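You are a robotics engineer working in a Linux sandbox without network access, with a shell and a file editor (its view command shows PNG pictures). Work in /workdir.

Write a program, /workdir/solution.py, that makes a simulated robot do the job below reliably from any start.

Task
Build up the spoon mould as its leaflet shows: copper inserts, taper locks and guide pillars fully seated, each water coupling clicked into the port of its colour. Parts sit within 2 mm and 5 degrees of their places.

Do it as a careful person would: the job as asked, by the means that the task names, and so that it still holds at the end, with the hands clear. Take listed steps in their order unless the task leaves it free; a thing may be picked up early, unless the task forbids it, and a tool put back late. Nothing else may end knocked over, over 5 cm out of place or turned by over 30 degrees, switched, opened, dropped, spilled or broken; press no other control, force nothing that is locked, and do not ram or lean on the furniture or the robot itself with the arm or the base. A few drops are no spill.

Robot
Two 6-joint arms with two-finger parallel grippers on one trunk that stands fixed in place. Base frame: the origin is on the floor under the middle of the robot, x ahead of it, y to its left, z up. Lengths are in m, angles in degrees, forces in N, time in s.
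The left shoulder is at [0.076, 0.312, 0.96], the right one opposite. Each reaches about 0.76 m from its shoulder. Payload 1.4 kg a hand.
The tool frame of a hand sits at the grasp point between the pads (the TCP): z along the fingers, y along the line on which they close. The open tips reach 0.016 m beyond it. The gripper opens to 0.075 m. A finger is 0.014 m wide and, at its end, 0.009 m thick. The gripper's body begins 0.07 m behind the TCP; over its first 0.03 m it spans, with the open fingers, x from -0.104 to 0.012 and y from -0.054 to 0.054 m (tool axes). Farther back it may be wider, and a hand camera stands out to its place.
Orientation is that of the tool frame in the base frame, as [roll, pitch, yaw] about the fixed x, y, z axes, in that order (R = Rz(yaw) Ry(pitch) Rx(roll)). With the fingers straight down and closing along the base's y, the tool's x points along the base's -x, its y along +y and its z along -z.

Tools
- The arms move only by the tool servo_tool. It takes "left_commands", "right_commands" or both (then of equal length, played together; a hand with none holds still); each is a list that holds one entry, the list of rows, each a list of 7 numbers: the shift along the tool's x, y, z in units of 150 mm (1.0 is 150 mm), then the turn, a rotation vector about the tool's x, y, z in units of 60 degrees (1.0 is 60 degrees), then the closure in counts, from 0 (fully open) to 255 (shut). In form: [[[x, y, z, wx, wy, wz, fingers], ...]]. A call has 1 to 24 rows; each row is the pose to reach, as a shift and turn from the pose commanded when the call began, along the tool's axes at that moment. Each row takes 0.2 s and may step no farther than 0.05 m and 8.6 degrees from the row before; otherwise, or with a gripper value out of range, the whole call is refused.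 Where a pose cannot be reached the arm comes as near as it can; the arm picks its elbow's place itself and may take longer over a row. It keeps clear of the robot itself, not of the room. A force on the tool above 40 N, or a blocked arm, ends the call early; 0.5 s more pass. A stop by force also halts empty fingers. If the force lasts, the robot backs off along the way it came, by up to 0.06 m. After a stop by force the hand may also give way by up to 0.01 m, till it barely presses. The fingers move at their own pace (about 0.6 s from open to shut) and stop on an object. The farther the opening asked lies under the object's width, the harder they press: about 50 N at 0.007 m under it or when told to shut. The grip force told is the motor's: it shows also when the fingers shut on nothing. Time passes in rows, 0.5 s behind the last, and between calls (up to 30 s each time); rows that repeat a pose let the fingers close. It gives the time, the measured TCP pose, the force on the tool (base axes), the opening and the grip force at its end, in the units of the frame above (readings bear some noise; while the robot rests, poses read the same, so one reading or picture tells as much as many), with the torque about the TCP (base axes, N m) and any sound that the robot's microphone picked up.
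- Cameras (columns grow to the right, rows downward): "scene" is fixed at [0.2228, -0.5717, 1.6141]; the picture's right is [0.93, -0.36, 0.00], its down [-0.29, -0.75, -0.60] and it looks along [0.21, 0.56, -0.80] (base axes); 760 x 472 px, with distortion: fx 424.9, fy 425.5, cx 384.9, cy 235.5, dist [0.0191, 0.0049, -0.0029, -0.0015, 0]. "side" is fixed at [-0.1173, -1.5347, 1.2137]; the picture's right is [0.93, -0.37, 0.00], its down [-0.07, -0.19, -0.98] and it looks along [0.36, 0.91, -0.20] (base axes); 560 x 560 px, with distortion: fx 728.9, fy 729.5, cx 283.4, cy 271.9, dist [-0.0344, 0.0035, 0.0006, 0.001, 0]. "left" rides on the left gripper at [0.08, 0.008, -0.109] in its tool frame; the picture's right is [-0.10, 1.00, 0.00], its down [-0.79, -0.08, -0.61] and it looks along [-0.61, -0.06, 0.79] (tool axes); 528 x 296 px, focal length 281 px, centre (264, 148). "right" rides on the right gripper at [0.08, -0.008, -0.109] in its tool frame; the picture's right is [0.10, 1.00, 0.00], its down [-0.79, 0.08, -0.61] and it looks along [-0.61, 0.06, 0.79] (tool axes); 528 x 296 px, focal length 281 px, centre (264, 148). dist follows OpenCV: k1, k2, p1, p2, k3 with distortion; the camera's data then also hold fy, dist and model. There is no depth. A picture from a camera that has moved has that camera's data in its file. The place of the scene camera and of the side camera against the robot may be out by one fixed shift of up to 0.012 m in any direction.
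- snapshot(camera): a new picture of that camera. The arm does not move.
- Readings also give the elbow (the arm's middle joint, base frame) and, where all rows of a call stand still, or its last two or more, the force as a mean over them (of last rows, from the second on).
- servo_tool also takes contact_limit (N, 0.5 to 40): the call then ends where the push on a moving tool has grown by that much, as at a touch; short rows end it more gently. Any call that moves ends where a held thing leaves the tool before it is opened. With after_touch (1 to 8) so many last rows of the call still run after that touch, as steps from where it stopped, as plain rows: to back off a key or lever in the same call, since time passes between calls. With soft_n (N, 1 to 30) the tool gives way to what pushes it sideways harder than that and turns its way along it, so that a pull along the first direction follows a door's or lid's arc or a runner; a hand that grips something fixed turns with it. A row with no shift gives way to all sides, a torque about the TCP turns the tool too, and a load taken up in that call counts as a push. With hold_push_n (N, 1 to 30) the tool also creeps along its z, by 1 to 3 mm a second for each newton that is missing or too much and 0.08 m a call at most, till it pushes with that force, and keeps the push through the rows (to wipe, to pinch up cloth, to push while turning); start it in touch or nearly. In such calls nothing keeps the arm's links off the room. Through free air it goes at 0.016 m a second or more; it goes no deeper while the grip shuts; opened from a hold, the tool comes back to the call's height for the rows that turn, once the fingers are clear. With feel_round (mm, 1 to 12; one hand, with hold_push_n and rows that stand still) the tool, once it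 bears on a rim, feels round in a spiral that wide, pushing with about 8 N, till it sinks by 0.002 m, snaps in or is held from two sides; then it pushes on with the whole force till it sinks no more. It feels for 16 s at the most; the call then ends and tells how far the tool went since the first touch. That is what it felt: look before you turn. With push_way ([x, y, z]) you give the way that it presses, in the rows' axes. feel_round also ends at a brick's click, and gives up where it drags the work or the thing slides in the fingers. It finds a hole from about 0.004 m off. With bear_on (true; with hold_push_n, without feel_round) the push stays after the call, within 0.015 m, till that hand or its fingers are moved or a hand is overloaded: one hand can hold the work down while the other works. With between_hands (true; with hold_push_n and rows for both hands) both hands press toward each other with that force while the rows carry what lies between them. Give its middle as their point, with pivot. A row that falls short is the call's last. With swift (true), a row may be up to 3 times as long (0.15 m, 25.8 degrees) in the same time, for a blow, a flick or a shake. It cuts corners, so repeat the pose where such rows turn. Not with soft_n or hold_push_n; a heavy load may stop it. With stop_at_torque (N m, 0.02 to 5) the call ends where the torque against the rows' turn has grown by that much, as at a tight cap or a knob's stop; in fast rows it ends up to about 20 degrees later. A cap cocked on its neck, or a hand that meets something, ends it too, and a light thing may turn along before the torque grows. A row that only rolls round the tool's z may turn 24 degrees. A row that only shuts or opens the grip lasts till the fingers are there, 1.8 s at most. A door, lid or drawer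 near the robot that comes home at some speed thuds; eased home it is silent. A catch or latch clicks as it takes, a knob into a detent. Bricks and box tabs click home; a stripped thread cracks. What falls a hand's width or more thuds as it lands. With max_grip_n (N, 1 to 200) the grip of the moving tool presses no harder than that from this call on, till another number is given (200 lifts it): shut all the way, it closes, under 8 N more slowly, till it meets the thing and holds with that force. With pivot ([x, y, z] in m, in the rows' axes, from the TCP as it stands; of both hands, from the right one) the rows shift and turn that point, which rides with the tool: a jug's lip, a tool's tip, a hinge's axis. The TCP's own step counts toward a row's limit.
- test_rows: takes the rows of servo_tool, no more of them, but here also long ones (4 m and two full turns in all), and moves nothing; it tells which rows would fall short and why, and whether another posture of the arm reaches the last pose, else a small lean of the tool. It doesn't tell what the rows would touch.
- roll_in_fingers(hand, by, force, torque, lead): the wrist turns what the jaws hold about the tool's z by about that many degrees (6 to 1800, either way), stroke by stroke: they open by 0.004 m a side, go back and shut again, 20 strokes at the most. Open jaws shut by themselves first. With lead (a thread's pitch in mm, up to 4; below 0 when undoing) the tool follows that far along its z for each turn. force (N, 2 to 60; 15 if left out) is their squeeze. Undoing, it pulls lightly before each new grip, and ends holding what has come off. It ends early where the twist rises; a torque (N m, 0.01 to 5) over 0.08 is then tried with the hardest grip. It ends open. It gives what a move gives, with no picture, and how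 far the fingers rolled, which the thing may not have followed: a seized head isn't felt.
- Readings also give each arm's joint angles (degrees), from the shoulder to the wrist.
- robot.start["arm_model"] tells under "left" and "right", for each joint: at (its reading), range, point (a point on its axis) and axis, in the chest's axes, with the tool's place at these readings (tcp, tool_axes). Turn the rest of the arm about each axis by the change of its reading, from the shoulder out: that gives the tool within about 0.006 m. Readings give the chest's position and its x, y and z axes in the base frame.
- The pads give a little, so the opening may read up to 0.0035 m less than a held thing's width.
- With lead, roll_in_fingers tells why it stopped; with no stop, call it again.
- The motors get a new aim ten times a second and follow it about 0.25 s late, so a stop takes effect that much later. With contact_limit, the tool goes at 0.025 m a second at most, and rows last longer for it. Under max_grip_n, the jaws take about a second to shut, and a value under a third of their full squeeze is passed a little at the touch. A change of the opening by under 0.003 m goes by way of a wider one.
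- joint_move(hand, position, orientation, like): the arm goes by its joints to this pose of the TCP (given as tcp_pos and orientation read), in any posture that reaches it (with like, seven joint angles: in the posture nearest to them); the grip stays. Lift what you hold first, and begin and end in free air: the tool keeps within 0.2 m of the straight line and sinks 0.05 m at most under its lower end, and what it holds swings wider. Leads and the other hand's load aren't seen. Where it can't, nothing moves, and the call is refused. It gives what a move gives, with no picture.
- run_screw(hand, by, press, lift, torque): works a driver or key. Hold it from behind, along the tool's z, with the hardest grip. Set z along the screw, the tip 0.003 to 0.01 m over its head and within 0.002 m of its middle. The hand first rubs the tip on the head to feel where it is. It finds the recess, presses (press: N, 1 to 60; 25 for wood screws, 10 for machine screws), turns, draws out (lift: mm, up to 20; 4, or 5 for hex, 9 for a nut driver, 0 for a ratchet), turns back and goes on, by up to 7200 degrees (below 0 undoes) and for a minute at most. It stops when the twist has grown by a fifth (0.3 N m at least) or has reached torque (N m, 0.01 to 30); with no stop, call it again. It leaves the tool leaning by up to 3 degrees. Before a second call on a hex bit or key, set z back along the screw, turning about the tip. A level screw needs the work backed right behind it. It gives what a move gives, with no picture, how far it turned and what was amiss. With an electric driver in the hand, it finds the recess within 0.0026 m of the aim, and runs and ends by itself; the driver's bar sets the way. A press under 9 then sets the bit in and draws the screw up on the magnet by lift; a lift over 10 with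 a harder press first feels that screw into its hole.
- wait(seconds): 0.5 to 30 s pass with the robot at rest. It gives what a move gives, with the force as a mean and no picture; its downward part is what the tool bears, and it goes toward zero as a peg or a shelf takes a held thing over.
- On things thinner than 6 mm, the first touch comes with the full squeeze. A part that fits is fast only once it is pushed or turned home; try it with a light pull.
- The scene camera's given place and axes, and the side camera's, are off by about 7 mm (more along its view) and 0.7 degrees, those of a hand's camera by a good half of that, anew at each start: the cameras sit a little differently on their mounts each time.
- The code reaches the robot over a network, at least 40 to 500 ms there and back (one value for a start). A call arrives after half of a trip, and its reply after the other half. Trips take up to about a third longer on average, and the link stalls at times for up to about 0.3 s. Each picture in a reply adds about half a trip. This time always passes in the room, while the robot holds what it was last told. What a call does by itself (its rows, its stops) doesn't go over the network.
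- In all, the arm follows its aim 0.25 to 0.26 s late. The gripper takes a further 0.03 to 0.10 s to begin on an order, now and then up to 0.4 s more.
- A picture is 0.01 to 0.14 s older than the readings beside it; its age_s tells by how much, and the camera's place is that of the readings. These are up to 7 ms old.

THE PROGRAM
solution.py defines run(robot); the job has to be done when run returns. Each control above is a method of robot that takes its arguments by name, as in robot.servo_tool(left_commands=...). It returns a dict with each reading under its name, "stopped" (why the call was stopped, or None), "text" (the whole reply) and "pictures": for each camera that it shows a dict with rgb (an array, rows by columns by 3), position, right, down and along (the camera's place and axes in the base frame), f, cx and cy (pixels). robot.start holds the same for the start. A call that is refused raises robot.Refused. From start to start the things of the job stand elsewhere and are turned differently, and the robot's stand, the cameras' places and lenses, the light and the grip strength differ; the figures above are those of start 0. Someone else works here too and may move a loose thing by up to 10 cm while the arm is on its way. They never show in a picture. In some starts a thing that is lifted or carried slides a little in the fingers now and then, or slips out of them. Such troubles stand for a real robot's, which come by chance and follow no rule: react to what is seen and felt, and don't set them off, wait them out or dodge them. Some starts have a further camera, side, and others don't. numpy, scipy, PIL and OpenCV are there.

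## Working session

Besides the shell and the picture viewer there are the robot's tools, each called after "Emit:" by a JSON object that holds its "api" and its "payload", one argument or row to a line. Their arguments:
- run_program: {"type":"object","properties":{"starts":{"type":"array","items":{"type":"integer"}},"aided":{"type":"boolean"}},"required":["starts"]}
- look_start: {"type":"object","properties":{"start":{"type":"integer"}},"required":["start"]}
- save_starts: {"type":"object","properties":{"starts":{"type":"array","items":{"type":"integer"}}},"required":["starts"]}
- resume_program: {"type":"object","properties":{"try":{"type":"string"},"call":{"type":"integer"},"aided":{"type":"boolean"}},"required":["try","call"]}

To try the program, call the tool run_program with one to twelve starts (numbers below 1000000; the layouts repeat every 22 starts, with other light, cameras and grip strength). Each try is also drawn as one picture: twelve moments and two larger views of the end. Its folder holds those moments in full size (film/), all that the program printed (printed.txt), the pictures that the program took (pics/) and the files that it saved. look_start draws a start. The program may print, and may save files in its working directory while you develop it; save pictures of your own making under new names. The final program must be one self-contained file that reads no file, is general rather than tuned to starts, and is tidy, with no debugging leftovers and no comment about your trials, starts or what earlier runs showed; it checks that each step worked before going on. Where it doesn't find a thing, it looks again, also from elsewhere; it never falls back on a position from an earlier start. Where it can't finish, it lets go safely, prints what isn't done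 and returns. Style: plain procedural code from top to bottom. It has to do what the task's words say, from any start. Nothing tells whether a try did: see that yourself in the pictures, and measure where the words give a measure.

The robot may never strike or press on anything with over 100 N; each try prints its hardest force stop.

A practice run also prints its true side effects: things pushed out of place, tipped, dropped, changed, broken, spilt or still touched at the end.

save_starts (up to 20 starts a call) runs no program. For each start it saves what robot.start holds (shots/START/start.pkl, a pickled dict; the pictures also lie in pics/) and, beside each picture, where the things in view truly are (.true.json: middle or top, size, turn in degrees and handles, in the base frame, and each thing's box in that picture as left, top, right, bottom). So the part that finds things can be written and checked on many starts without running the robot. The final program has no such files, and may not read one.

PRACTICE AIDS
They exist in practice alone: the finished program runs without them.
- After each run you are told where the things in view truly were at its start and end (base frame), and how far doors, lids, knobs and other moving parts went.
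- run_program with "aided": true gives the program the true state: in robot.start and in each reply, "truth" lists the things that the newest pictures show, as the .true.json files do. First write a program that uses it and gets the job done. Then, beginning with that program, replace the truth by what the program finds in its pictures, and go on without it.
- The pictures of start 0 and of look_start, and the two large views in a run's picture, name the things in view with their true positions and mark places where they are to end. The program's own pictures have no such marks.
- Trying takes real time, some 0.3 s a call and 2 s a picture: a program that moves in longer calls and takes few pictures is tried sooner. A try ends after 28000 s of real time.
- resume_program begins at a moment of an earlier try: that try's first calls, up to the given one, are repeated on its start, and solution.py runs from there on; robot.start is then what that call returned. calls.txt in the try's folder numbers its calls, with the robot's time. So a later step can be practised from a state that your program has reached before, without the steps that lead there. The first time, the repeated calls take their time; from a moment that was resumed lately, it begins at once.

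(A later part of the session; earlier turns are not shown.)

```bash
cd /workdir && ls && cat base.py && cat dev.py
```

```text
__pycache__
ba0.py
ba1.py
base.py
cr.py
data1.pkl
data2.pkl
data3.pkl
dev.py
fit0.py
kerr.py
kerr2.py
kin0.py
lst.py
m2.py
mo.py
mont.py
moulds.pkl
pics
runs
shots
solution.py
start0
v
vis0.py
import numpy as np, cv2, math
from scipy.spatial.transform import Rotation as Ro
np.set_printoptions(precision=4,suppress=True,linewidth=170)
def rv(v): return cv2.Rodrigues(np.asarray(v,float))[0]
def lg(R): return Ro.from_matrix(R).as_rotvec()
def rz(a): return rv([0,0,a])
def ry(a): return rv([0,a,0])
def rx(a): return rv([a,0,0])
def T(R,p):
    M=np.eye(4);M[:3,:3]=R;M[:3,3]=p;return M
def inv(M): return T(M[:3,:3].T,-M[:3,:3].T@M[:3,3])
D=math.radians
def toolR(head,tilt):
    # head: heading of -x_tool ; tilt>0: fingers lean towards that heading (camera below)
    return rz(D(head))@ry(-D(tilt))@np.diag([-1.,1,-1])
def pose(r,h): return T(Ro.from_euler('xyz',r[h+'_orientation'],degrees=True).as_matrix(),r[h+'_tcp_pos'])
def ik(h,M):
    s=1 if h=='left' else -1
    R=M[:3,:3];W=M[:3,3]-0.1663*R[:,2]-0.044*R[:,0]-[0.06,0.3*s,0.96]
    a=math.atan2(W[1],W[0]);r=math.hypot(W[0],W[1]);Rl=rz(-a)@R
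    z=Rl[:,2];phi=math.atan2(-z[2],z[0]);q5=math.asin(np.clip(z[1],-1,1))
    px=r-0.02-0.074*math.cos(phi);pz=W[2]+0.074*math.sin(phi)
    d=math.hypot(px,pz);l1=0.264;l2=math.hypot(.245,.06)
    if d>=l1+l2: return None
    e=math.acos((d*d-l1*l1-l2*l2)/(2*l1*l2))
    q2=math.atan2(px,pz)-math.atan2(l2*math.sin(e),l1+l2*math.cos(e))
    q3=e+math.atan2(.06,.245)
    q4=phi-q2-(q3-math.pi/2)
    Rw=(ry(phi)@rz(q5)).T@Rl
    q6=math.atan2(Rw[1,0],-Rw[2,0])
    return np.degrees([-s*a,q2,q3,q4,math.pi/2+s*q5,-s*q6]),d
if __name__=='__main__':
    import pickle
    for i in (0,1,2):
        s=pickle.load(open(f'shots/{i}/start.pkl','rb'))
        for h in('left','right'): print(ik(h,pose(s,h)),s[h+'_joint angles'])
def fk(h,q):
    s=1 if h=='left' else -1
    q=np.radians(q);R=rz(-s*q[0]);p=np.array([.06,.3*s,.96])+R@[.02,0,0]
    R=R@ry(q[1]);p=p+R@[0,0,.264]
    R=R@ry(q[2]-np.pi/2);p=p+R@[.245,0,.06]
    R=R@ry(q[3]);p=p+R@[.074,0,0]
    R=R@rz(s*(q[4]-np.pi/2))@rx(-s*q[5])@np.array([[0,0,1.],[0,1,0],[-1,0,0]])
    return T(R,p+R@[.044,0,.1663])
def eul(M): return [float(x) for x in Ro.from_matrix(M[:3,:3]).as_euler('xyz',degrees=True)]
def jac(h,q,pt=None):
    M=fk(h,q);J=np.zeros((6,6));l=np.zeros(3) if pt is None else pt
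    for j in range(6):
        d=np.array(q,float);d[j]+=.01;N=fk(h,d)
        J[:3,j]=(N[:3,3]+N[:3,:3]@l-M[:3,3]-M[:3,:3]@l)/D(.01);J[3:,j]=lg(N[:3,:3]@M[:3,:3].T)/D(.01)
    return J
import sys,os,pickle,time
from base import *
cmd={};log=[];st={};G={'left':0,'right':0};R=[None]
def jm(h,M):
    r=R[0].joint_move(hand=h,position=[float(x) for x in M[:3,3]],orientation=eul(M));cmd[h]=M;st[h]=r;log.append(('jm',h,M,r));return r
def go(h,M,g=None,hold=1,step=.04,**k):
    if g is not None: G[h]=g
    C=cmd[h];d=inv(C)@M;w=lg(d[:3,:3]);n=max(2,int(np.ceil(max(np.linalg.norm(d[:3,3])/step,np.linalg.norm(w)/D(7)))))
    rows=[[*(d[:3,3]*i/n/0.15),*(w*i/n/D(60)),G[h]] for i in range(1,n+1)];rows+=rows[-1:]*hold
    r=R[0].servo_tool(**{h+'_commands':[[list(map(float,x)) for x in rows]]},**k);cmd[h]=M;st[h]=r;log.append(('go',h,M,r))
    if r['stopped']: print(r['stopped'])
    return r
def snap(c):
    r=R[0].snapshot(camera=c);log.append(('snap',c,None,r));return r
park={'left':T(toolR(0,0),[.28,.42,1.0]),'right':T(toolR(0,0),[.28,-.42,1.0])}
def begin(robot):
    R[0]=robot
    for h in park: jm(h,park[h])
def end(): pickle.dump(log,open('log.pkl','wb'))
def qnow(h): return ik(h,pose(st[h],h))[0]
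def qrows(h,qs,g=None,**k):
    if g is not None: G[h]=g
    rows=[]
    for q in qs:
        d=inv(cmd[h])@fk(h,q);rows.append([*map(float,d[:3,3]/.15),*map(float,lg(d[:3,:3])/D(60)),G[h]])
    r=R[0].servo_tool(**{h+'_commands':[rows]},**k);cmd[h]=fk(h,qs[-1]);st[h]=r;log.append(('q',h,np.array(qs),r))
    if r['stopped']: print(r['stopped'])
    return r
```

```bash
cd /workdir && cat vis0.py && cat fit0.py && cat ba1.py && cat kerr2.py && cat mo.py cr.py lst.py
```

```text
from base import *
import json,pickle
from scipy.optimize import least_squares
def mkview(p):
    im=p['rgb'];f=p['f'];K=np.array([[f,0,p['cx']-.5],[0,p.get('fy',f),p['cy']-.5],[0,0,1]])
    if p.get('dist') is not None: im=cv2.undistort(im,K,np.array(p['dist'],float))
    R=np.array([p['right'],p['down'],p['along']],float).T;u,_,vt=np.linalg.svd(R)
    return dict(rgb=im,K=K,C=T(u@vt,p['position']))
def loadview(f):
    j=json.load(open(f[:-4]+'.json'));j['rgb']=cv2.imread(f)[:,:,::-1].copy();return mkview(j)
def app(M,P): return P@M[:3,:3].T+M[:3,3]
def proj(K,Q): return Q[...,:2]/Q[...,2:]*K[[0,1],[0,1]]+K[:2,2]
def topdown(v,z,x0=0.25,x1=0.95,y0=-0.55,y1=0.5,res=0.0015,C=None):
    X,Y=np.meshgrid(np.arange(x0,x1,res),np.arange(y0,y1,res))
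    Q=app(inv(v['C'] if C is None else C),np.dstack([X,Y,X*0+z]));Q[...,2]=np.maximum(Q[...,2],1e-3)
    u=proj(v['K'],Q).astype(np.float32)
    return cv2.remap(v['rgb'],u[...,0],u[...,1],cv2.INTER_CUBIC)
def seg(a,b,n):
    a=np.array(a,float);b=np.array(b,float);t=(np.arange(n)+.5)/n;t=.06+.88*t
    return a+(b-a)*t[:,None],np.tile((b-a)/np.linalg.norm(b-a),(n,1))
def circ(c,r,n):
    a=np.arange(n)*2*np.pi/n;z=a*0
    return np.array(c)+r*np.c_[np.cos(a),np.sin(a),z],np.c_[-np.sin(a),np.cos(a),z]
def rect(u0,u1,v0,v1,z,nu,nv):
    c=[(u0,v0,z),(u1,v0,z),(u1,v1,z),(u0,v1,z)]
    s=[seg(c[i],c[(i+1)%4],(nu,nv)[i%2]) for i in range(4)]
    return np.vstack([a for a,b in s]),np.vstack([b for a,b in s])
PAR=dict(pu=90,pv=121,hu=66,hv=101,hr=9.5,hR=11.5,lu=72,lr=11,ku0=11,ku1=51,kv0=15,kv1=79,ru=48,rv=12,rz=11,ou=24,ov=149,oz=-7,oR=17,mu=45,mv1=170,bu=90,bv0=-146,bv1=186,bz=-28)
def model(p):
    L=[('plate',rect(-p['pu'],p['pu'],-p['pv'],p['pv'],0,20,28))]
    for su in(-1,1):
        for sv in(-1,1):
            L.append(('bore',circ((su*p['hu'],sv*p['hv'],0),p['hR'] if su<0 and sv<0 else p['hr'],14)))
            u=sorted((su*p['ku0'],su*p['ku1']));v=sorted((sv*p['kv0'],sv*p['kv1']))
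            L.append(('pocket',rect(*u,*v,0,6,9)))
        L.append(('bore',circ((su*p['lu'],0,0),p['lr'],14)))
        L.append(('ring',circ((su*p['ou'],p['ov'],p['oz']),p['oR'],18)))
    L.append(('runner',rect(-p['ru'],p['ru'],-p['rv'],p['rv'],p['rz'],12,3)))
    L.append(('mani',rect(-p['mu'],p['mu'],125,p['mv1'],p['oz'],10,6)))
    return np.vstack([a for n,(a,b) in L])/1000,np.vstack([b for n,(a,b) in L]),np.concatenate([[n]*len(a) for n,(a,b) in L])
def find_mould(v):
    res=.002;im=topdown(v,.78,res=res).astype(np.float32)
    gx=cv2.Sobel(im,-1,1,0)/8;gy=cv2.Sobel(im,-1,0,1)/8
    a=(gx*gx-gy*gy).sum(2);b=2*(gx*gy).sum(2);m=np.hypot(a,b)+60
    F=cv2.GaussianBlur(np.dstack([a/m,b/m]),(0,0),.8)
    P,Tn,_=model(PAR);best=(-1e9,)
    k=P[:,2]>-.01;k&=P[:,2]<.005
    for yaw in np.radians(np.arange(-180,180,3)):
        R=rz(yaw);q=np.round(app(T(R,[0,0,0]),P[k])[:,:2]/res).astype(int)+95;t=Tn[k]@R.T
        tp=np.zeros((191,191,2),np.float32);tp[q[:,1],q[:,0]]=np.c_[t[:,1]**2-t[:,0]**2,-2*t[:,0]*t[:,1]]
        s=cv2.matchTemplate(cv2.copyMakeBorder(F,95,95,95,95,0),tp,cv2.TM_CCORR);_,mx,_,loc=cv2.minMaxLoc(s)
        if mx>best[0]: best=(mx,.25+loc[0]*res,-.55+loc[1]*res,yaw)
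    return best[0]/k.sum(),T(rz(best[3]),[best[1],best[2],.78])
def draw(v,Cm,P,sc=3,col=(255,255,0),im=None):
    if im is None: im=cv2.resize(v['rgb'],None,fx=sc,fy=sc,interpolation=cv2.INTER_CUBIC)
    Q=app(inv(Cm),P)
    for u in proj(v['K'],Q[Q[:,2]>.01]):
        if np.abs(u).max()<3000: cv2.circle(im,tuple(np.round(((u+.5)*sc-.5)*16).astype(int).tolist()),14,col,-1,cv2.LINE_AA,4)
    return im
if __name__=='__main__':
    out={};ims=[]
    for i in range(22):
        s=pickle.load(open(f'shots/{i}/start.pkl','rb'));v=mkview(s['pictures']['scene'])
        sc,M=find_mould(v);out[i]=M;print(i,round(sc,2),M[:3,3],np.degrees(lg(M[:3,:3])[2]).round())
        im=topdown(v,.745,-.25,.4,-.42,.42,.0028,C=inv(T(M[:3,:3],[*M[:2,3],0]))@v['C'])
        im=np.ascontiguousarray(im.transpose(1,0,2)[::-1,::-1,::-1]);cv2.putText(im,str(i),(5,20),0,.7,(0,0,255),2);ims.append(im)
    pickle.dump(out,open('moulds.pkl','wb'))
    ims+=[ims[0]*0]*3
    cv2.imwrite('v/a.png',np.vstack([np.hstack(ims[k:k+5]) for k in range(0,25,5)]))
from vis0 import *
def samp(im,U):
    U=U.astype(np.float32);return cv2.remap(im,U[...,0],U[...,1],cv2.INTER_LINEAR,borderMode=cv2.BORDER_REPLICATE)
def prep(v,mask=None):
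    v['f']=cv2.GaussianBlur(np.sqrt(v['rgb'].astype(np.float32)*255),(0,0),.6)
    v['ok']=np.ones(v['rgb'].shape[:2],np.uint8) if mask is None else (~mask).astype(np.uint8)
    v['ok'][:2]=0;v['ok'][-2:]=0;v['ok'][:,:2]=0;v['ok'][:,-2:]=0
    g=cv2.GaussianBlur(v['f'],(0,0),.8);gx=cv2.Sobel(g,-1,1,0)/8;gy=cv2.Sobel(g,-1,0,1)/8
    a=(gx*gx-gy*gy).sum(2);b=2*(gx*gy).sum(2);m=np.hypot(a,b)+25
    v['o']=cv2.GaussianBlur(np.dstack([a/m,b/m])*v['ok'][...,None],(0,0),1.5)
def pn(v,X,P,Tn):
    Q=app(X,P);Q[:,2]=np.maximum(Q[:,2],.01);U=proj(v['K'],Q);t=proj(v['K'],Q+1e-4*Tn@X[:3,:3].T)-U;t/=np.linalg.norm(t,axis=1)[:,None]+1e-12
    return Q,U,np.c_[-t[:,1],t[:,0]]
def inside(v,U):
    h,w=v['ok'].shape;I=np.round(U).astype(int);k=(I[:,0]>=0)&(I[:,0]<w)&(I[:,1]>=0)&(I[:,1]<h)
    k[k]=v['ok'][I[k,1],I[k,0]]>0;return k
def match(v,X,P,Tn,r):
    Q,U,N=pn(v,X,P,Tn);s=np.arange(-r-1,r+1.01,.5);t=np.c_[N[:,1],-N[:,0]]
    G=U[:,None]+N[:,None]*s[None,:,None];pr=sum(samp(v['f'],G+t[:,None]*a) for a in(-1,0,1))/3
    g=np.linalg.norm(pr[:,2:]-pr[:,:-2],axis=2);s=s[1:-1]
    pk=(g[:,1:-1]>=g[:,2:])&(g[:,1:-1]>g[:,:-2]);sc=pk*np.sqrt(g[:,1:-1])*np.exp(-.5*(s[1:-1]/r)**2)
    i=sc.argmax(1)+1;a=np.arange(len(P));y0,y1,y2=g[a,i-1],g[a,i],g[a,i+1]
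    d=s[i]+.25*np.clip((y0-y2)/np.minimum(y0-2*y1+y2,-1e-6),-1,1)
    vis=inside(v,U);w=vis*(sc.max(1)>0)*np.clip((y1-2)/8,0,1)
    return Q,U,N,d,w,vis
def refine(v,X,P,Tn,rs=(6,4,3,2,2,2)):
    f=v['K'][0,0]
    for r in rs:
        Q,U,N,d,w,vis=match(v,X,P,Tn,r)
        A=np.c_[N*f/Q[:,2:],-(N*Q[:,:2]).sum(1)*f/Q[:,2]**2];J=np.c_[np.cross(Q,A),A];x=np.zeros(6)
        for _ in range(5):
            ww=w/(1+((d-J@x)/(r/3))**2)**2
            x=np.linalg.solve(J.T@(J*ww[:,None])+np.diag([1e2]*3+[3e3]*3),J.T@(ww*d))
        X=T(rv(x[:3]),x[3:])@X
    return X,(w*(np.abs(d)<1)).sum()/max(vis.sum(),1),vis.sum()
def coarse(v,X,P,Tn,span=36,rolls=(-6,-3,0,3,6),top=4):
    out=[];s=np.arange(-span,span+1,2)/v['K'][0,0]
    for ro in rolls:
      for ax in s[::6]:
        for ay in s[::6]:
            Y=T(rv([ax,ay,0])@rz(D(ro)),[0,0,0])@X;Q,U,N=pn(v,Y,P,Tn);k=(np.abs(U-[264,148])<[257,141]).all(1)
            if k.sum()<20: continue
            I=np.round(U[k]).astype(int);n=N[k];o=np.c_[n[:,0]**2-n[:,1]**2,2*n[:,0]*n[:,1]];e=np.arange(-6,7,2)
            sc=(v['o'][I[:,1,None,None]+e[:,None],I[:,0,None,None]+e]*o[:,None,None]).sum((0,3))
            a,b=np.unravel_index(sc.argmax(),sc.shape)
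            out.append((sc.max(),T(rv(np.array([-e[a],e[b],0])/v['K'][0,0]),[0,0,0])@Y))
    out.sort(key=lambda a:-a[0]);r=[refine(v,Y,P,Tn) for _,Y in out[:top]]
    return max(r,key=lambda a:a[1]*a[2])
if __name__=='__main__':
    P,Tn,nm=model(PAR);Ms=pickle.load(open('moulds.pkl','rb'));data=[]
    for n in(1,10):
        log=pickle.load(open(f'runs/005_start{n}/log.pkl','rb'))
        for hh in('left','right'):
            vs=[]
            for i,(k,h,M,r) in enumerate(log):
                if k=='snap' and h==hh:
                    v=mkview(r['pictures'][h]);v['tool']=pose(log[i-1][3],h);v['cmd']=log[i-1][2];v['h']=h;v['n']=n;vs.append(v)
            g=np.array([cv2.cvtColor(v['rgb'],cv2.COLOR_RGB2GRAY) for v in vs[:16]]).astype(np.float32);c=np.array([v['rgb'].max(2).astype(int)-v['rgb'].min(2) for v in vs[:16]])
            m=(g.std(0)<14)&(np.median(g,0)<135)&(c.std(0)<6);m=cv2.dilate(cv2.morphologyEx(cv2.morphologyEx(m.astype(np.uint8),cv2.MORPH_CLOSE,np.ones((7,7))),cv2.MORPH_OPEN,np.ones((3,3))),np.ones((9,9)))>0
            corr=np.eye(4)
            for v in vs:
                prep(v,m);X,q,nv=coarse(v,inv(v['C'])@Ms[n],P,Tn);v['X']=X;v['q']=q;C=Ms[n]@inv(X)
                print(n,hh,round(q,2),nv,(C[:3,3]-v['C'][:3,3]).round(4)*1000,np.degrees(lg(C[:3,:3]@v['C'][:3,:3].T)).round(2)) if n==1 and hh=='left' else 0
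                data.append(v)
            print(np.round([v['q'] for v in vs],2))
    pickle.dump([{k:v[k] for k in v if k not in 'fo'} for v in data],open('data1.pkl','wb'))
    ims=[draw(v,inv(v['X']),P[inside(v,proj(v['K'],app(v['X'],P)))],3,(255,0,0))[::-1,::-1,::-1] for v in (data[5],data[65])]
    cv2.imwrite('v/a.png',np.vstack(ims))
from fit0 import *
import glob,scipy.sparse as sp,scipy.sparse.linalg as spl
PAR=dict(pu=90,pv=121,hu=66,hv=101,hr=8.5,hR=10.5,lu=72,lr=10,ku0=11.5,ku1=50.5,kv0=15.5,kv1=78.5,ru=48,rv=12,rz=11,ou=24,ov=149,oz=-7,oR=17,mu=45,mv0=126,mv1=170,ck=1.2,ch=1.5,pz=-28,bv0=-146,bv1=176,bu=90,top=780,iu=31,iv=19)
def model(p,cam):
    L=[]
    def rim(name,P,t,c):
        n=np.c_[-t[:,1],t[:,0],t[:,0]*0];see=((cam-P)*(n+[0,0,1])).sum(1)>0
        L.append((name,np.where(see[:,None],P-[0,0,c],P-c*n),t,1))
    L.append(('plate',*rect(-p['pu'],p['pu'],-p['pv'],p['pv'],0,20,28),0))
    for su in(-1,1):
        for sv in(-1,1):
            rim('bore',*circ((su*p['hu'],sv*p['hv'],0),p['hR'] if su<0 and sv<0 else p['hr'],14),p['ch'])
            u=sorted((su*p['ku0'],su*p['ku1']));v=sorted((sv*p['kv0'],sv*p['kv1']))
            rim('pocket',*rect(*u,*v,0,6,9),p['ck'])
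        rim('lock',*circ((su*p['lu'],0,0),p['lr'],14),p['ch'])
        L.append(('ring',*circ((su*p['ou'],p['ov'],p['oz']),p['oR'],18),1))
    L.append(('runner',*rect(-p['ru'],p['ru'],-p['rv'],p['rv'],p['rz'],12,3),0))
    L.append(('mani',*rect(-p['mu'],p['mu'],p['mv0'],p['mv1'],p['oz'],10,6),-1))
    L.append(('base',*seg((-p['pu'],-120,p['pz']),(-p['pu'],120,p['pz']),20),0))
    L.append(('base',*seg((-85,p['bv0'],p['pz']),(85,p['bv0'],p['pz']),14),0))
    L.append(('base',*seg((-85,p['bv1'],p['pz']),(-55,p['bv1'],p['pz']),5),0))
    P=np.vstack([a[1] for a in L]);d=cam-P;ok=np.ones(len(P),bool)
    for lo,hi in(((-p['ru'],-p['rv'],0),(p['ru'],p['rv'],p['rz'])),((-p['pu'],-p['pv'],-40),(p['pu'],p['pv'],-3)),((-p['mu'],p['mv0'],-40),(p['mu'],p['mv1'],p['oz']))):
        a=(np.array(lo)+.3-P)/d;b=(np.array(hi)-.3-P)/d;ok&=~(np.maximum(np.minimum(a,b).max(1),0)<np.maximum(a,b).min(1))
    return P/1000,np.vstack([a[2] for a in L]),np.concatenate([[a[3]]*len(a[1]) for a in L]),ok,np.concatenate([[a[0]]*len(a[1]) for a in L])
def match2(v,X,P,Tn,pol,r):
    Q,U,N=pn(v,X,P,Tn);s=np.arange(-r-1,r+1.01,.5);t=np.c_[N[:,1],-N[:,0]]
    G=U[:,None]+N[:,None]*s[None,:,None];pr=sum(samp(v['f'],G+t[:,None]*a) for a in(-1,0,1))/3
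    dg=pr[:,2:]-pr[:,:-2];g=np.linalg.norm(dg,axis=2);s=s[1:-1]
    pk=(g[:,1:-1]>=g[:,2:])&(g[:,1:-1]>g[:,:-2])&(dg.sum(2)[:,1:-1]*pol[:,None]>=0);sc=pk*np.sqrt(g[:,1:-1])*np.exp(-.5*(s[1:-1]/r)**2)
    i=sc.argmax(1)+1;a=np.arange(len(P));y0,y1,y2=g[a,i-1],g[a,i],g[a,i+1]
    d=s[i]+.25*np.clip((y0-y2)/np.minimum(y0-2*y1+y2,-1e-6),-1,1)
    vis=inside(v,U);w=vis*(sc.max(1)>0)*np.clip((y1-2)/8,0,1)
    return Q,U,N,d,w,vis
def refine2(v,X,p,rs):
    f=v['K'][0,0]
    for r in rs:
        P,Tn,pol,ok,_=model(p,inv(X)[:3,3]*1000);Q,U,N,d,w,vis=match2(v,X,P[ok],Tn[ok],pol[ok],r)
        A=np.c_[N*f/Q[:,2:],-(N*Q[:,:2]).sum(1)*f/Q[:,2]**2];J=np.c_[np.cross(Q,A),A];x=np.zeros(6)
        for _ in range(5):
            ww=w/(1+((d-J@x)/(r/2.5))**2)**2
            x=np.linalg.solve(J.T@(J*ww[:,None])+np.diag([1e2]*3+[3e3]*3),J.T@(ww*d))
        X=T(rv(x[:3]),x[3:])@X
    return X,(w*(np.abs(d)<1)).sum()/max(vis.sum(),1)
def truth(n):
    th={}
    for f in glob.glob(f'shots/{n}/pics/*.true.json'):
        for t in json.load(open(f))['things']: th[tuple(t['centre'])]=t
    return list(th.values())
if __name__=='__main__':
    data=pickle.load(open('data1.pkl','rb'));Ms=pickle.load(open('moulds.pkl','rb'))
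    data=[v for i,v in enumerate(data) if i%28<17]
    for v in data: prep(v,v['ok']==0)
    p=dict(PAR);keys=list(p);mp={n:np.r_[Ms[n][:2,3],0] for n in(1,10)}
    def allpts(p,v,m,cam):
        P,Tn,pol,ok,nm=model(p,cam);Mi=inv(T(rz(m[2]),[m[0],m[1],p['top']/1000]))
        for t in tr[v['n']]:
            a,b=rect(-p['iu'],p['iu'],-p['iv'],p['iv'],12,4,3);k=~((a[:,0]>18)&(a[:,1]>6));M=Mi@T(rz(D(t['yaw'])),t['centre'])
            P=np.r_[P,app(M,a/1000)];Tn=np.r_[Tn,b@M[:3,:3].T];pol=np.r_[pol,0*a[:,0]];ok=np.r_[ok,k];nm=np.r_[nm,['ins']*len(a)]
        return P,Tn,pol,ok,nm
    tr={n:[t for t in truth(n) if 'insert' in t['name']] for n in(1,10)}
    for it in range(9):
        if it in(0,3):
          for n in(1,10):
            for h in('left','right'):
                vs=[v for v in data if v['n']==n and v['h']==h]
                for v in vs: v['X'],v['q']=refine2(v,v['X'],p,(6,4,3,2))
                for v in vs:
                    c=[refine2(v,inv(v['C']@inv(u['C'])@Ms[n]@inv(u['X']))@Ms[n],p,(10,8,6,4,3,2,2)) for u in sorted(vs,key=lambda u:-u['q'])[:3]]
                    v['X'],v['q']=max(c+[(v['X'],v['q'])],key=lambda a:a[1])
        rows=[];rhs=[];st={}
        for i,v in enumerate(data):
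            X=v['X'];cam=inv(X)[:3,3]*1000;m=mp[v['n']];P,Tn,pol,ok,nm=allpts(p,v,m,cam);r=8 if it<2 else 4 if it<5 else 2.5
            Q,U,N,d,w,vis=match2(v,X,P,Tn,pol,r);f=281.4
            A=np.c_[N*f/Q[:,2:],-(N*Q[:,:2]).sum(1)*f/Q[:,2]**2];w=np.sqrt(w*ok)/(1+(d/(r/2.5))**2)
            B=np.zeros((len(P),len(keys)+6+6*len(data)));AR=A@X[:3,:3]
            for j,k in enumerate(keys): B[:,j]=((allpts({**p,k:p[k]+.01},v,m,cam)[0]-P)*AR).sum(1)/.01
            for j in range(3): B[:,len(keys)+j+3*(v['n']==10)]=((allpts(p,v,m+np.eye(3)[j]*1e-5,cam)[0]-P)*AR).sum(1)/1e-5
            B[:,len(keys)+6+6*i:][:,:6]=np.c_[np.cross(Q,A),A];rows.append((B*w[:,None])[w>0]);rhs.append((d*w)[w>0])
            for a in set(nm): st.setdefault(a,[]).extend(d[(nm==a)&(w>0)])
        B=np.vstack(rows);b=np.concatenate(rhs);x=np.linalg.solve(B.T@B+np.eye(B.shape[1])*1e-1,B.T@b)
        for j,k in enumerate(keys): p[k]+=x[j]
        for j,n in enumerate((1,10)): mp[n]=mp[n]+x[len(keys)+3*j:][:3]
        for i,v in enumerate(data): y=x[len(keys)+6+6*i:][:6];v['X']=T(rv(y[:3]),y[3:])@v['X']
    print({k:round(float(a),2) for k,a in p.items()},mp);print({str(k):round(float(np.median(np.abs(a))),2) for k,a in st.items()})
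    print(np.round([refine2(v,v['X'],p,(2,))[1] for v in data],2))
    pickle.dump((p,mp,[{k:v[k] for k in v if k not in 'fo'} for v in data]),open('data2.pkl','wb'))
from vis0 import *
data=pickle.load(open('data3.pkl','rb'));Ms=pickle.load(open('moulds.pkl','rb'))
np.set_printoptions(precision=2)
for n in(1,10):
  for h in('left','right'):
    vs=[v for v in data if v['n']==n and v['h']==h]
    mt=np.mean([inv(pose(s,h))@mkview(s['pictures'][h])['C'] for s in [pickle.load(open(f'shots/{i}/start.pkl','rb')) for i in range(9)]],0);[v.update(tool=v['C']@inv(mt)) for v in vs]
    q=np.array([ik(h,v['tool'])[0] for v in vs]);e=np.array([ik(h,v['cmd'])[0] for v in vs])-q
    def res(x):
        M=T(rz(x[2]),[Ms[n][0,3]+x[0],Ms[n][1,3]+x[1],.78]);mo=mt@T(rv(x[3:6]),x[6:9])
        dq=np.array([ik(h,M@inv(v['X'])@inv(mo))[0] if ik(h,M@inv(v['X'])@inv(mo)) else qq for v,qq in zip(vs,q)])-q
        return dq
    def r2(x):
        M=T(rz(x[2]),[Ms[n][0,3]+x[0],Ms[n][1,3]+x[1],.78]);mo=mt@T(rv(x[3:6]),x[6:9]);dq=x[15:].reshape(-1,6);r=[]
        for v,qq,d in zip(vs,q,dq):
            E=v['X']@inv(M)@fk(h,qq+x[9:15]+d)@mo;w=lg(E[:3,:3]);r+=list((E[:3,3]+np.cross(w,[0,0,.18]))/.0004)+list(w/D(.12))
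        return np.r_[r,x[:2]/.01,x[2]/.01,x[3:6]/D(.4),x[6:9]/.003,x[9:15]/2,(dq/[.2,.15,.15,.3,.5,.5]).ravel()]
    s=least_squares(r2,np.zeros(15+6*len(vs)),x_scale=np.r_[[.01]*9,[1]*(6+6*len(vs))]);x=s.x
    print(n,h,'mould',x[:3]*1000,'mount',np.degrees(x[3:6]),x[6:9]*1000,'off',x[9:15],'sd',x[15:].reshape(-1,6).std(0),'rms',np.sqrt(np.mean(s.fun[:6*len(vs)]**2)))
    if n==10 and h=='left':
        for a,b,c in zip(q,e,x[15:].reshape(-1,6)): print(a.round(0),b.round(1),c)
import sys,cv2,numpy as np,os
# mo.py out cols scale files...
out,cols,sc=sys.argv[1],int(sys.argv[2]),float(sys.argv[3]);ims=[]
for f in sys.argv[4:]:
    im=cv2.imread(f)
    if 'left' in f or 'right' in f: im=im[::-1,::-1]
    im=cv2.resize(im,(int(528*sc),int(296*sc)),interpolation=cv2.INTER_CUBIC)
    cv2.putText(im,os.path.basename(f)[:-4],(5,18),0,.55,(0,255,255),1);ims.append(im)
while len(ims)%cols: ims.append(ims[0]*0)
cv2.imwrite(out,np.vstack([np.hstack(ims[k:k+cols]) for k in range(0,len(ims),cols)]))
import sys,cv2,numpy as np,os
# cr.py out cols scale w h  file:x:y ...   (x,y = top-left in upright picture)
out,cols,sc,w,h=sys.argv[1],int(sys.argv[2]),float(sys.argv[3]),int(sys.argv[4]),int(sys.argv[5]);ims=[]
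for a in sys.argv[6:]:
    f,x,y=a.split(':');x=int(x);y=int(y)
    im=cv2.imread(f)
    if 'left' in f or 'right' in f: im=im[::-1,::-1]
    im=cv2.copyMakeBorder(im,0,h,0,w,0)[y:y+h,x:x+w]
    im=cv2.resize(im,None,fx=sc,fy=sc,interpolation=cv2.INTER_CUBIC)
    cv2.putText(im,os.path.basename(f)[:-4],(5,18),0,.55,(0,255,255),1);ims.append(im)
while len(ims)%cols: ims.append(ims[0]*0)
cv2.imwrite(out,np.vstack([np.hstack(ims[k:k+cols]) for k in range(0,len(ims),cols)]))
import json,glob,sys
for i in map(int,sys.argv[1:]):
    th={}
    for f in glob.glob(f'shots/{i}/pics/*.true.json'):
        for t in json.load(open(f))['things']:
            if 'hose' in t['name']: continue
            th[(t['name'],tuple(t['centre']))]=t
    print(i,' | '.join(f"{''.join(w[0] for w in t['name'].split())} {t['centre'][0]:.3f},{t['centre'][1]:.3f}"+(f" y{t['yaw']:.0f}" if 'ins' in t['name'] else '')+(f" TILT{t['tilt']} y{t['yaw']} z{t['centre'][2]}" if t['tilt'] else '') for k,t in sorted(th.items())))
```

View /workdir/start0/pics/000_scene.png

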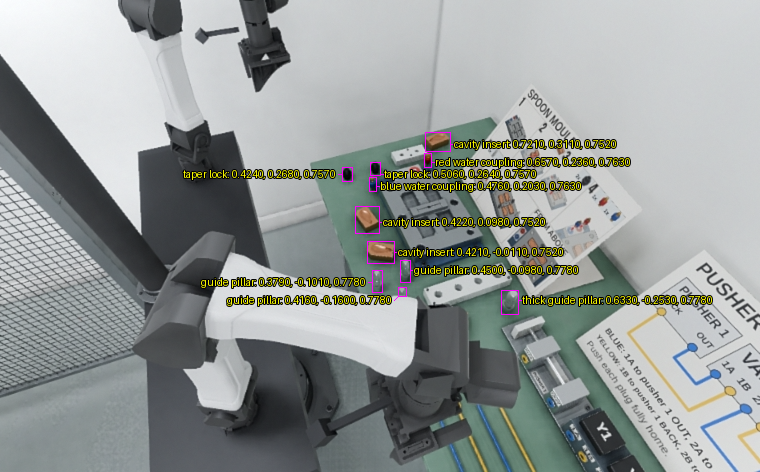

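```bash
cd /workdir && ls runs runs/006_start0/pics | head -150 | tr '\n' ' '; python mo.py v/a.png 2 1.6 runs/006_start0/pics/032_left.png runs/006_start0/pics/037_left.png runs/006_start0/pics/042_left.png runs/006_start0/pics/048_right.png runs/006_start0/pics/053_right.png runs/006_start0/pics/009_left.png; python lst.py $(seq 0 21)
```

```text
runs: 002_start1 004_start0 005_start1 005_start10 006_start0 007_start22 008_start44  runs/006_start0/pics: 000_left.json 000_left.png 000_right.json 000_right.png 000_scene.json 000_scene.png 000_side.json 000_side.png 004_left.json 004_left.png 007_left.json 007_left.png 009_left.json 009_left.png 011_left.json 011_left.png 014_left.json 014_left.png 017_right.json 017_right.png 020_right.json 020_right.png 022_right.json 022_right.png 024_right.json 024_right.png 027_right.json 027_right.png 032_left.json 032_left.png 037_left.json 037_left.png 042_left.json 042_left.png 048_right.json 048_right.png 053_right.json 053_right.png 060_right.json 060_right.png 061_side.json 061_side.png 063_right.json 063_right.png 064_side.json 064_side.png 067_right.json 067_right.png 068_side.json 068_side.png 070_right.json 070_right.png 071_side.json 071_side.png 074_right.json 074_right.png 075_side.json 075_side.png 077_right.json 077_right.png 078_side.json 078_side.png 0 bwc 0.476,0.203 | ci 0.421,-0.011 y151 | ci 0.422,0.098 y101 | ci 0.510,-0.257 y62 | ci 0.721,0.311 y8 | gp 0.379,-0.101 | gp 0.416,-0.160 | gp 0.450,-0.098 | rwc 0.657,0.236 | tl 0.424,0.268 | tl 0.506,0.264 | tgp 0.633,-0.253
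1 bwc 0.438,0.233 | ci 0.331,0.075 y-86 | ci 0.345,-0.042 y-44 | ci 0.376,-0.304 y-140 | ci 0.391,0.099 y-87 | gp 0.628,-0.063 | gp 0.640,-0.122 | gp 0.653,-0.207 | rwc 0.383,0.250 | tl 0.357,0.167 | tl 0.661,0.275 | tgp 0.482,-0.336
2 bwc 0.479,0.282 | ci 0.351,-0.049 y179 | ci 0.369,0.223 y-66 | ci 0.417,-0.161 y138 | ci 0.628,0.189 y168 | gp 0.391,-0.274 | gp 0.507,-0.178 | gp 0.630,-0.007 | rwc 0.441,0.228 | tl 0.337,0.050 | tl 0.389,0.136 | tgp 0.495,-0.321
3 bwc 0.748,0.255 | ci 0.401,-0.076 y49 | ci 0.408,0.016 y137 | ci 0.413,0.170 y13 | ci 0.474,-0.302 y136 | gp 0.431,-0.146 | gp 0.584,-0.317 | gp 0.690,0.036 | rwc 0.543,0.224 | tl 0.382,0.250 | tl 0.544,0.277 | tgp 0.673,-0.173
4 bwc 0.416,0.241 | ci 0.403,0.105 y-15 | ci 0.428,-0.025 y-14 | ci 0.501,0.299 y-92 | ci 0.528,-0.265 y102 | gp 0.398,-0.224 | gp 0.473,0.111 | gp 0.602,-0.111 | rwc 0.679,0.157 | tl 0.400,0.177 | tl 0.580,0.331 | tgp 0.394,-0.103
5 bwc 0.386,0.289 | ci 0.347,0.110 y-56 | ci 0.359,-0.003 y36 | ci 0.387,-0.141 y132 | ci 0.640,0.090 y-80 | gp 0.501,-0.228 | gp 0.594,-0.060 | gp 0.648,0.008 | rwc 0.488,0.316 | tl 0.335,0.204 | tl 0.422,0.368 | tgp 0.648,-0.195
6 bwc 0.559,0.226 | ci 0.349,0.103 y149 | ci 0.422,-0.086 y34 | ci 0.424,-0.261 y152 | ci 0.440,0.235 y-28 | gp 0.469,-0.177 | gp 0.690,-0.290 | gp 0.697,-0.245 | rwc 0.699,0.268 | tl 0.512,0.269 | tl 0.696,0.203 | tgp 0.617,-0.287
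7 bwc 0.548,0.197 TILT61 y143.0 z0.755 | ci 0.349,0.107 y70 | ci 0.355,-0.125 y-54 | ci 0.364,0.003 y-116 | ci 0.416,0.199 y-167 | gp 0.365,-0.211 | gp 0.389,-0.038 TILT94 y-95.0 z0.75 | gp 0.628,-0.005 | rwc 0.631,0.195 | tl 0.370,0.261 | tl 0.552,0.288 | tgp 0.742,-0.270
8 bwc 0.471,0.314 | ci 0.402,-0.035 y-142 | ci 0.404,0.039 y170 | ci 0.418,0.248 y154 | ci 0.534,-0.249 y76 | gp 0.429,-0.242 | gp 0.592,-0.232 | gp 0.686,-0.037 | rwc 0.412,0.187 | tl 0.411,0.097 | tl 0.528,0.239 | tgp 0.729,-0.226
9 bwc 0.462,0.288 | ci 0.330,-0.138 y-47 | ci 0.368,-0.047 y-98 | ci 0.369,0.054 y145 | ci 0.420,-0.181 y2 | gp 0.433,-0.262 | gp 0.503,-0.299 | gp 0.648,-0.135 | rwc 0.348,0.284 | tl 0.391,0.175 | tl 0.407,0.237 | tgp 0.675,-0.255
10 bwc 0.689,0.047 | ci 0.373,0.277 y55 | ci 0.418,-0.124 y62 | ci 0.451,0.003 y-102 | ci 0.526,-0.262 y60 | gp 0.459,-0.259 | gp 0.704,-0.153 | gp 0.723,-0.197 | rwc 0.487,0.283 | tl 0.436,0.207 | tl 0.523,0.341 | tgp 0.689,-0.097
11 bwc 0.556,0.185 TILT90 y-68.0 z0.75 | ci 0.337,0.157 y-165 | ci 0.345,-0.098 y-70 | ci 0.363,0.009 y-167 | ci 0.377,-0.299 y37 | gp 0.400,-0.116 | gp 0.604,-0.192 | gp 0.693,-0.244 | rwc 0.406,0.238 | tl 0.454,0.278 | tl 0.684,0.268 | tgp 0.514,-0.157
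12 bwc 0.639,0.320 | ci 0.373,0.042 y171 | ci 0.380,0.238 y-58 | ci 0.385,-0.092 y147 | ci 0.491,-0.297 y-134 | gp 0.391,-0.218 | gp 0.607,-0.115 | gp 0.633,0.004 | rwc 0.502,0.237 | tl 0.368,0.153 | tl 0.423,0.315 | tgp 0.336,-0.234
13 bwc 0.650,0.218 TILT90 y-73.0 z0.75 | ci 0.354,-0.237 y-139 | ci 0.362,0.093 y-7 | ci 0.368,0.237 y136 | ci 0.396,-0.127 y151 | gp 0.324,-0.163 | gp 0.545,-0.236 | gp 0.648,-0.061 | rwc 0.378,0.327 | tl 0.455,0.255 | tl 0.641,0.037 | tgp 0.451,-0.275
14 bwc 0.477,0.273 | ci 0.487,0.055 y-10 | ci 0.488,0.155 y-143 | ci 0.513,-0.160 y-39 | ci 0.568,0.278 y-146 | gp 0.428,-0.109 | gp 0.509,-0.295 | gp 0.615,-0.273 | rwc 0.476,-0.067 | tl 0.438,-0.006 | tl 0.692,0.193 | tgp 0.805,-0.292
15 bwc 0.647,-0.078 | ci 0.282,-0.105 y-31 | ci 0.322,-0.032 y134 | ci 0.379,0.028 y-152 | ci 0.489,0.119 y-23 | gp 0.424,-0.352 | gp 0.452,-0.002 | gp 0.491,-0.282 | ml 0.622,-0.335 | rwc 0.535,0.073 | tl 0.570,0.032 | tl 0.740,-0.072 | tgp 0.403,-0.484
16 bwc 0.506,0.279 | ci 0.332,0.368 y77 | ci 0.369,-0.115 y81 | ci 0.375,-0.210 y87 | ci 0.383,0.242 y-90 | gp 0.485,-0.230 | gp 0.567,-0.189 | gp 0.663,-0.236 | rwc 0.629,0.186 | tl 0.347,0.020 | tl 0.431,0.341 | tgp 0.575,-0.057
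17 bwc 0.563,0.179 | ci 0.355,0.051 y-75 | ci 0.370,-0.136 y58 | ci 0.381,0.183 y47 | ci 0.407,-0.315 y-31 | gp 0.519,-0.310 | gp 0.638,-0.078 | gp 0.698,-0.256 | rwc 0.644,0.213 | tl 0.366,0.257 | tl 0.368,-0.021 | tgp 0.530,-0.180
18 bwc 0.408,0.285 | ci 0.409,-0.155 y-154 | ci 0.420,-0.085 y6 | ci 0.420,-0.006 y-53 | ci 0.484,0.281 y-8 | gp 0.526,-0.296 | gp 0.622,-0.138 | gp 0.691,0.007 | rwc 0.476,0.181 | tl 0.497,0.344 | tl 0.790,0.302 | tgp 0.489,-0.216
19 bwc 0.606,0.335 | ci 0.337,-0.101 y89 | ci 0.362,0.141 y-88 | ci 0.387,-0.265 y121 | ci 0.418,0.288 y0 | gp 0.398,-0.141 | gp 0.604,-0.242 | gp 0.637,0.024 | rwc 0.385,0.207 | tl 0.319,0.043 | tl 0.491,0.263 | tgp 0.629,0.156
20 bwc 0.315,0.218 | ci 0.325,-0.179 y67 | ci 0.367,-0.053 y-23 | ci 0.370,0.046 y114 | ci 0.377,0.267 y-104 | gp 0.465,-0.093 | gp 0.631,-0.074 | gp 0.715,-0.066 | rwc 0.476,0.286 | tl 0.357,0.362 | tl 0.470,0.369 | tgp 0.444,-0.235
21 bwc 0.595,0.271 | ci 0.377,0.041 y-146 | ci 0.418,-0.046 y-70 | ci 0.423,0.156 y-136 | ci 0.441,-0.196 y53 | gp 0.552,-0.262 | gp 0.687,-0.164 | gp 0.691,-0.227 | rwc 0.518,0.201 | tl 0.405,0.231 | tl 0.446,0.041 | tgp 0.439,-0.308
```

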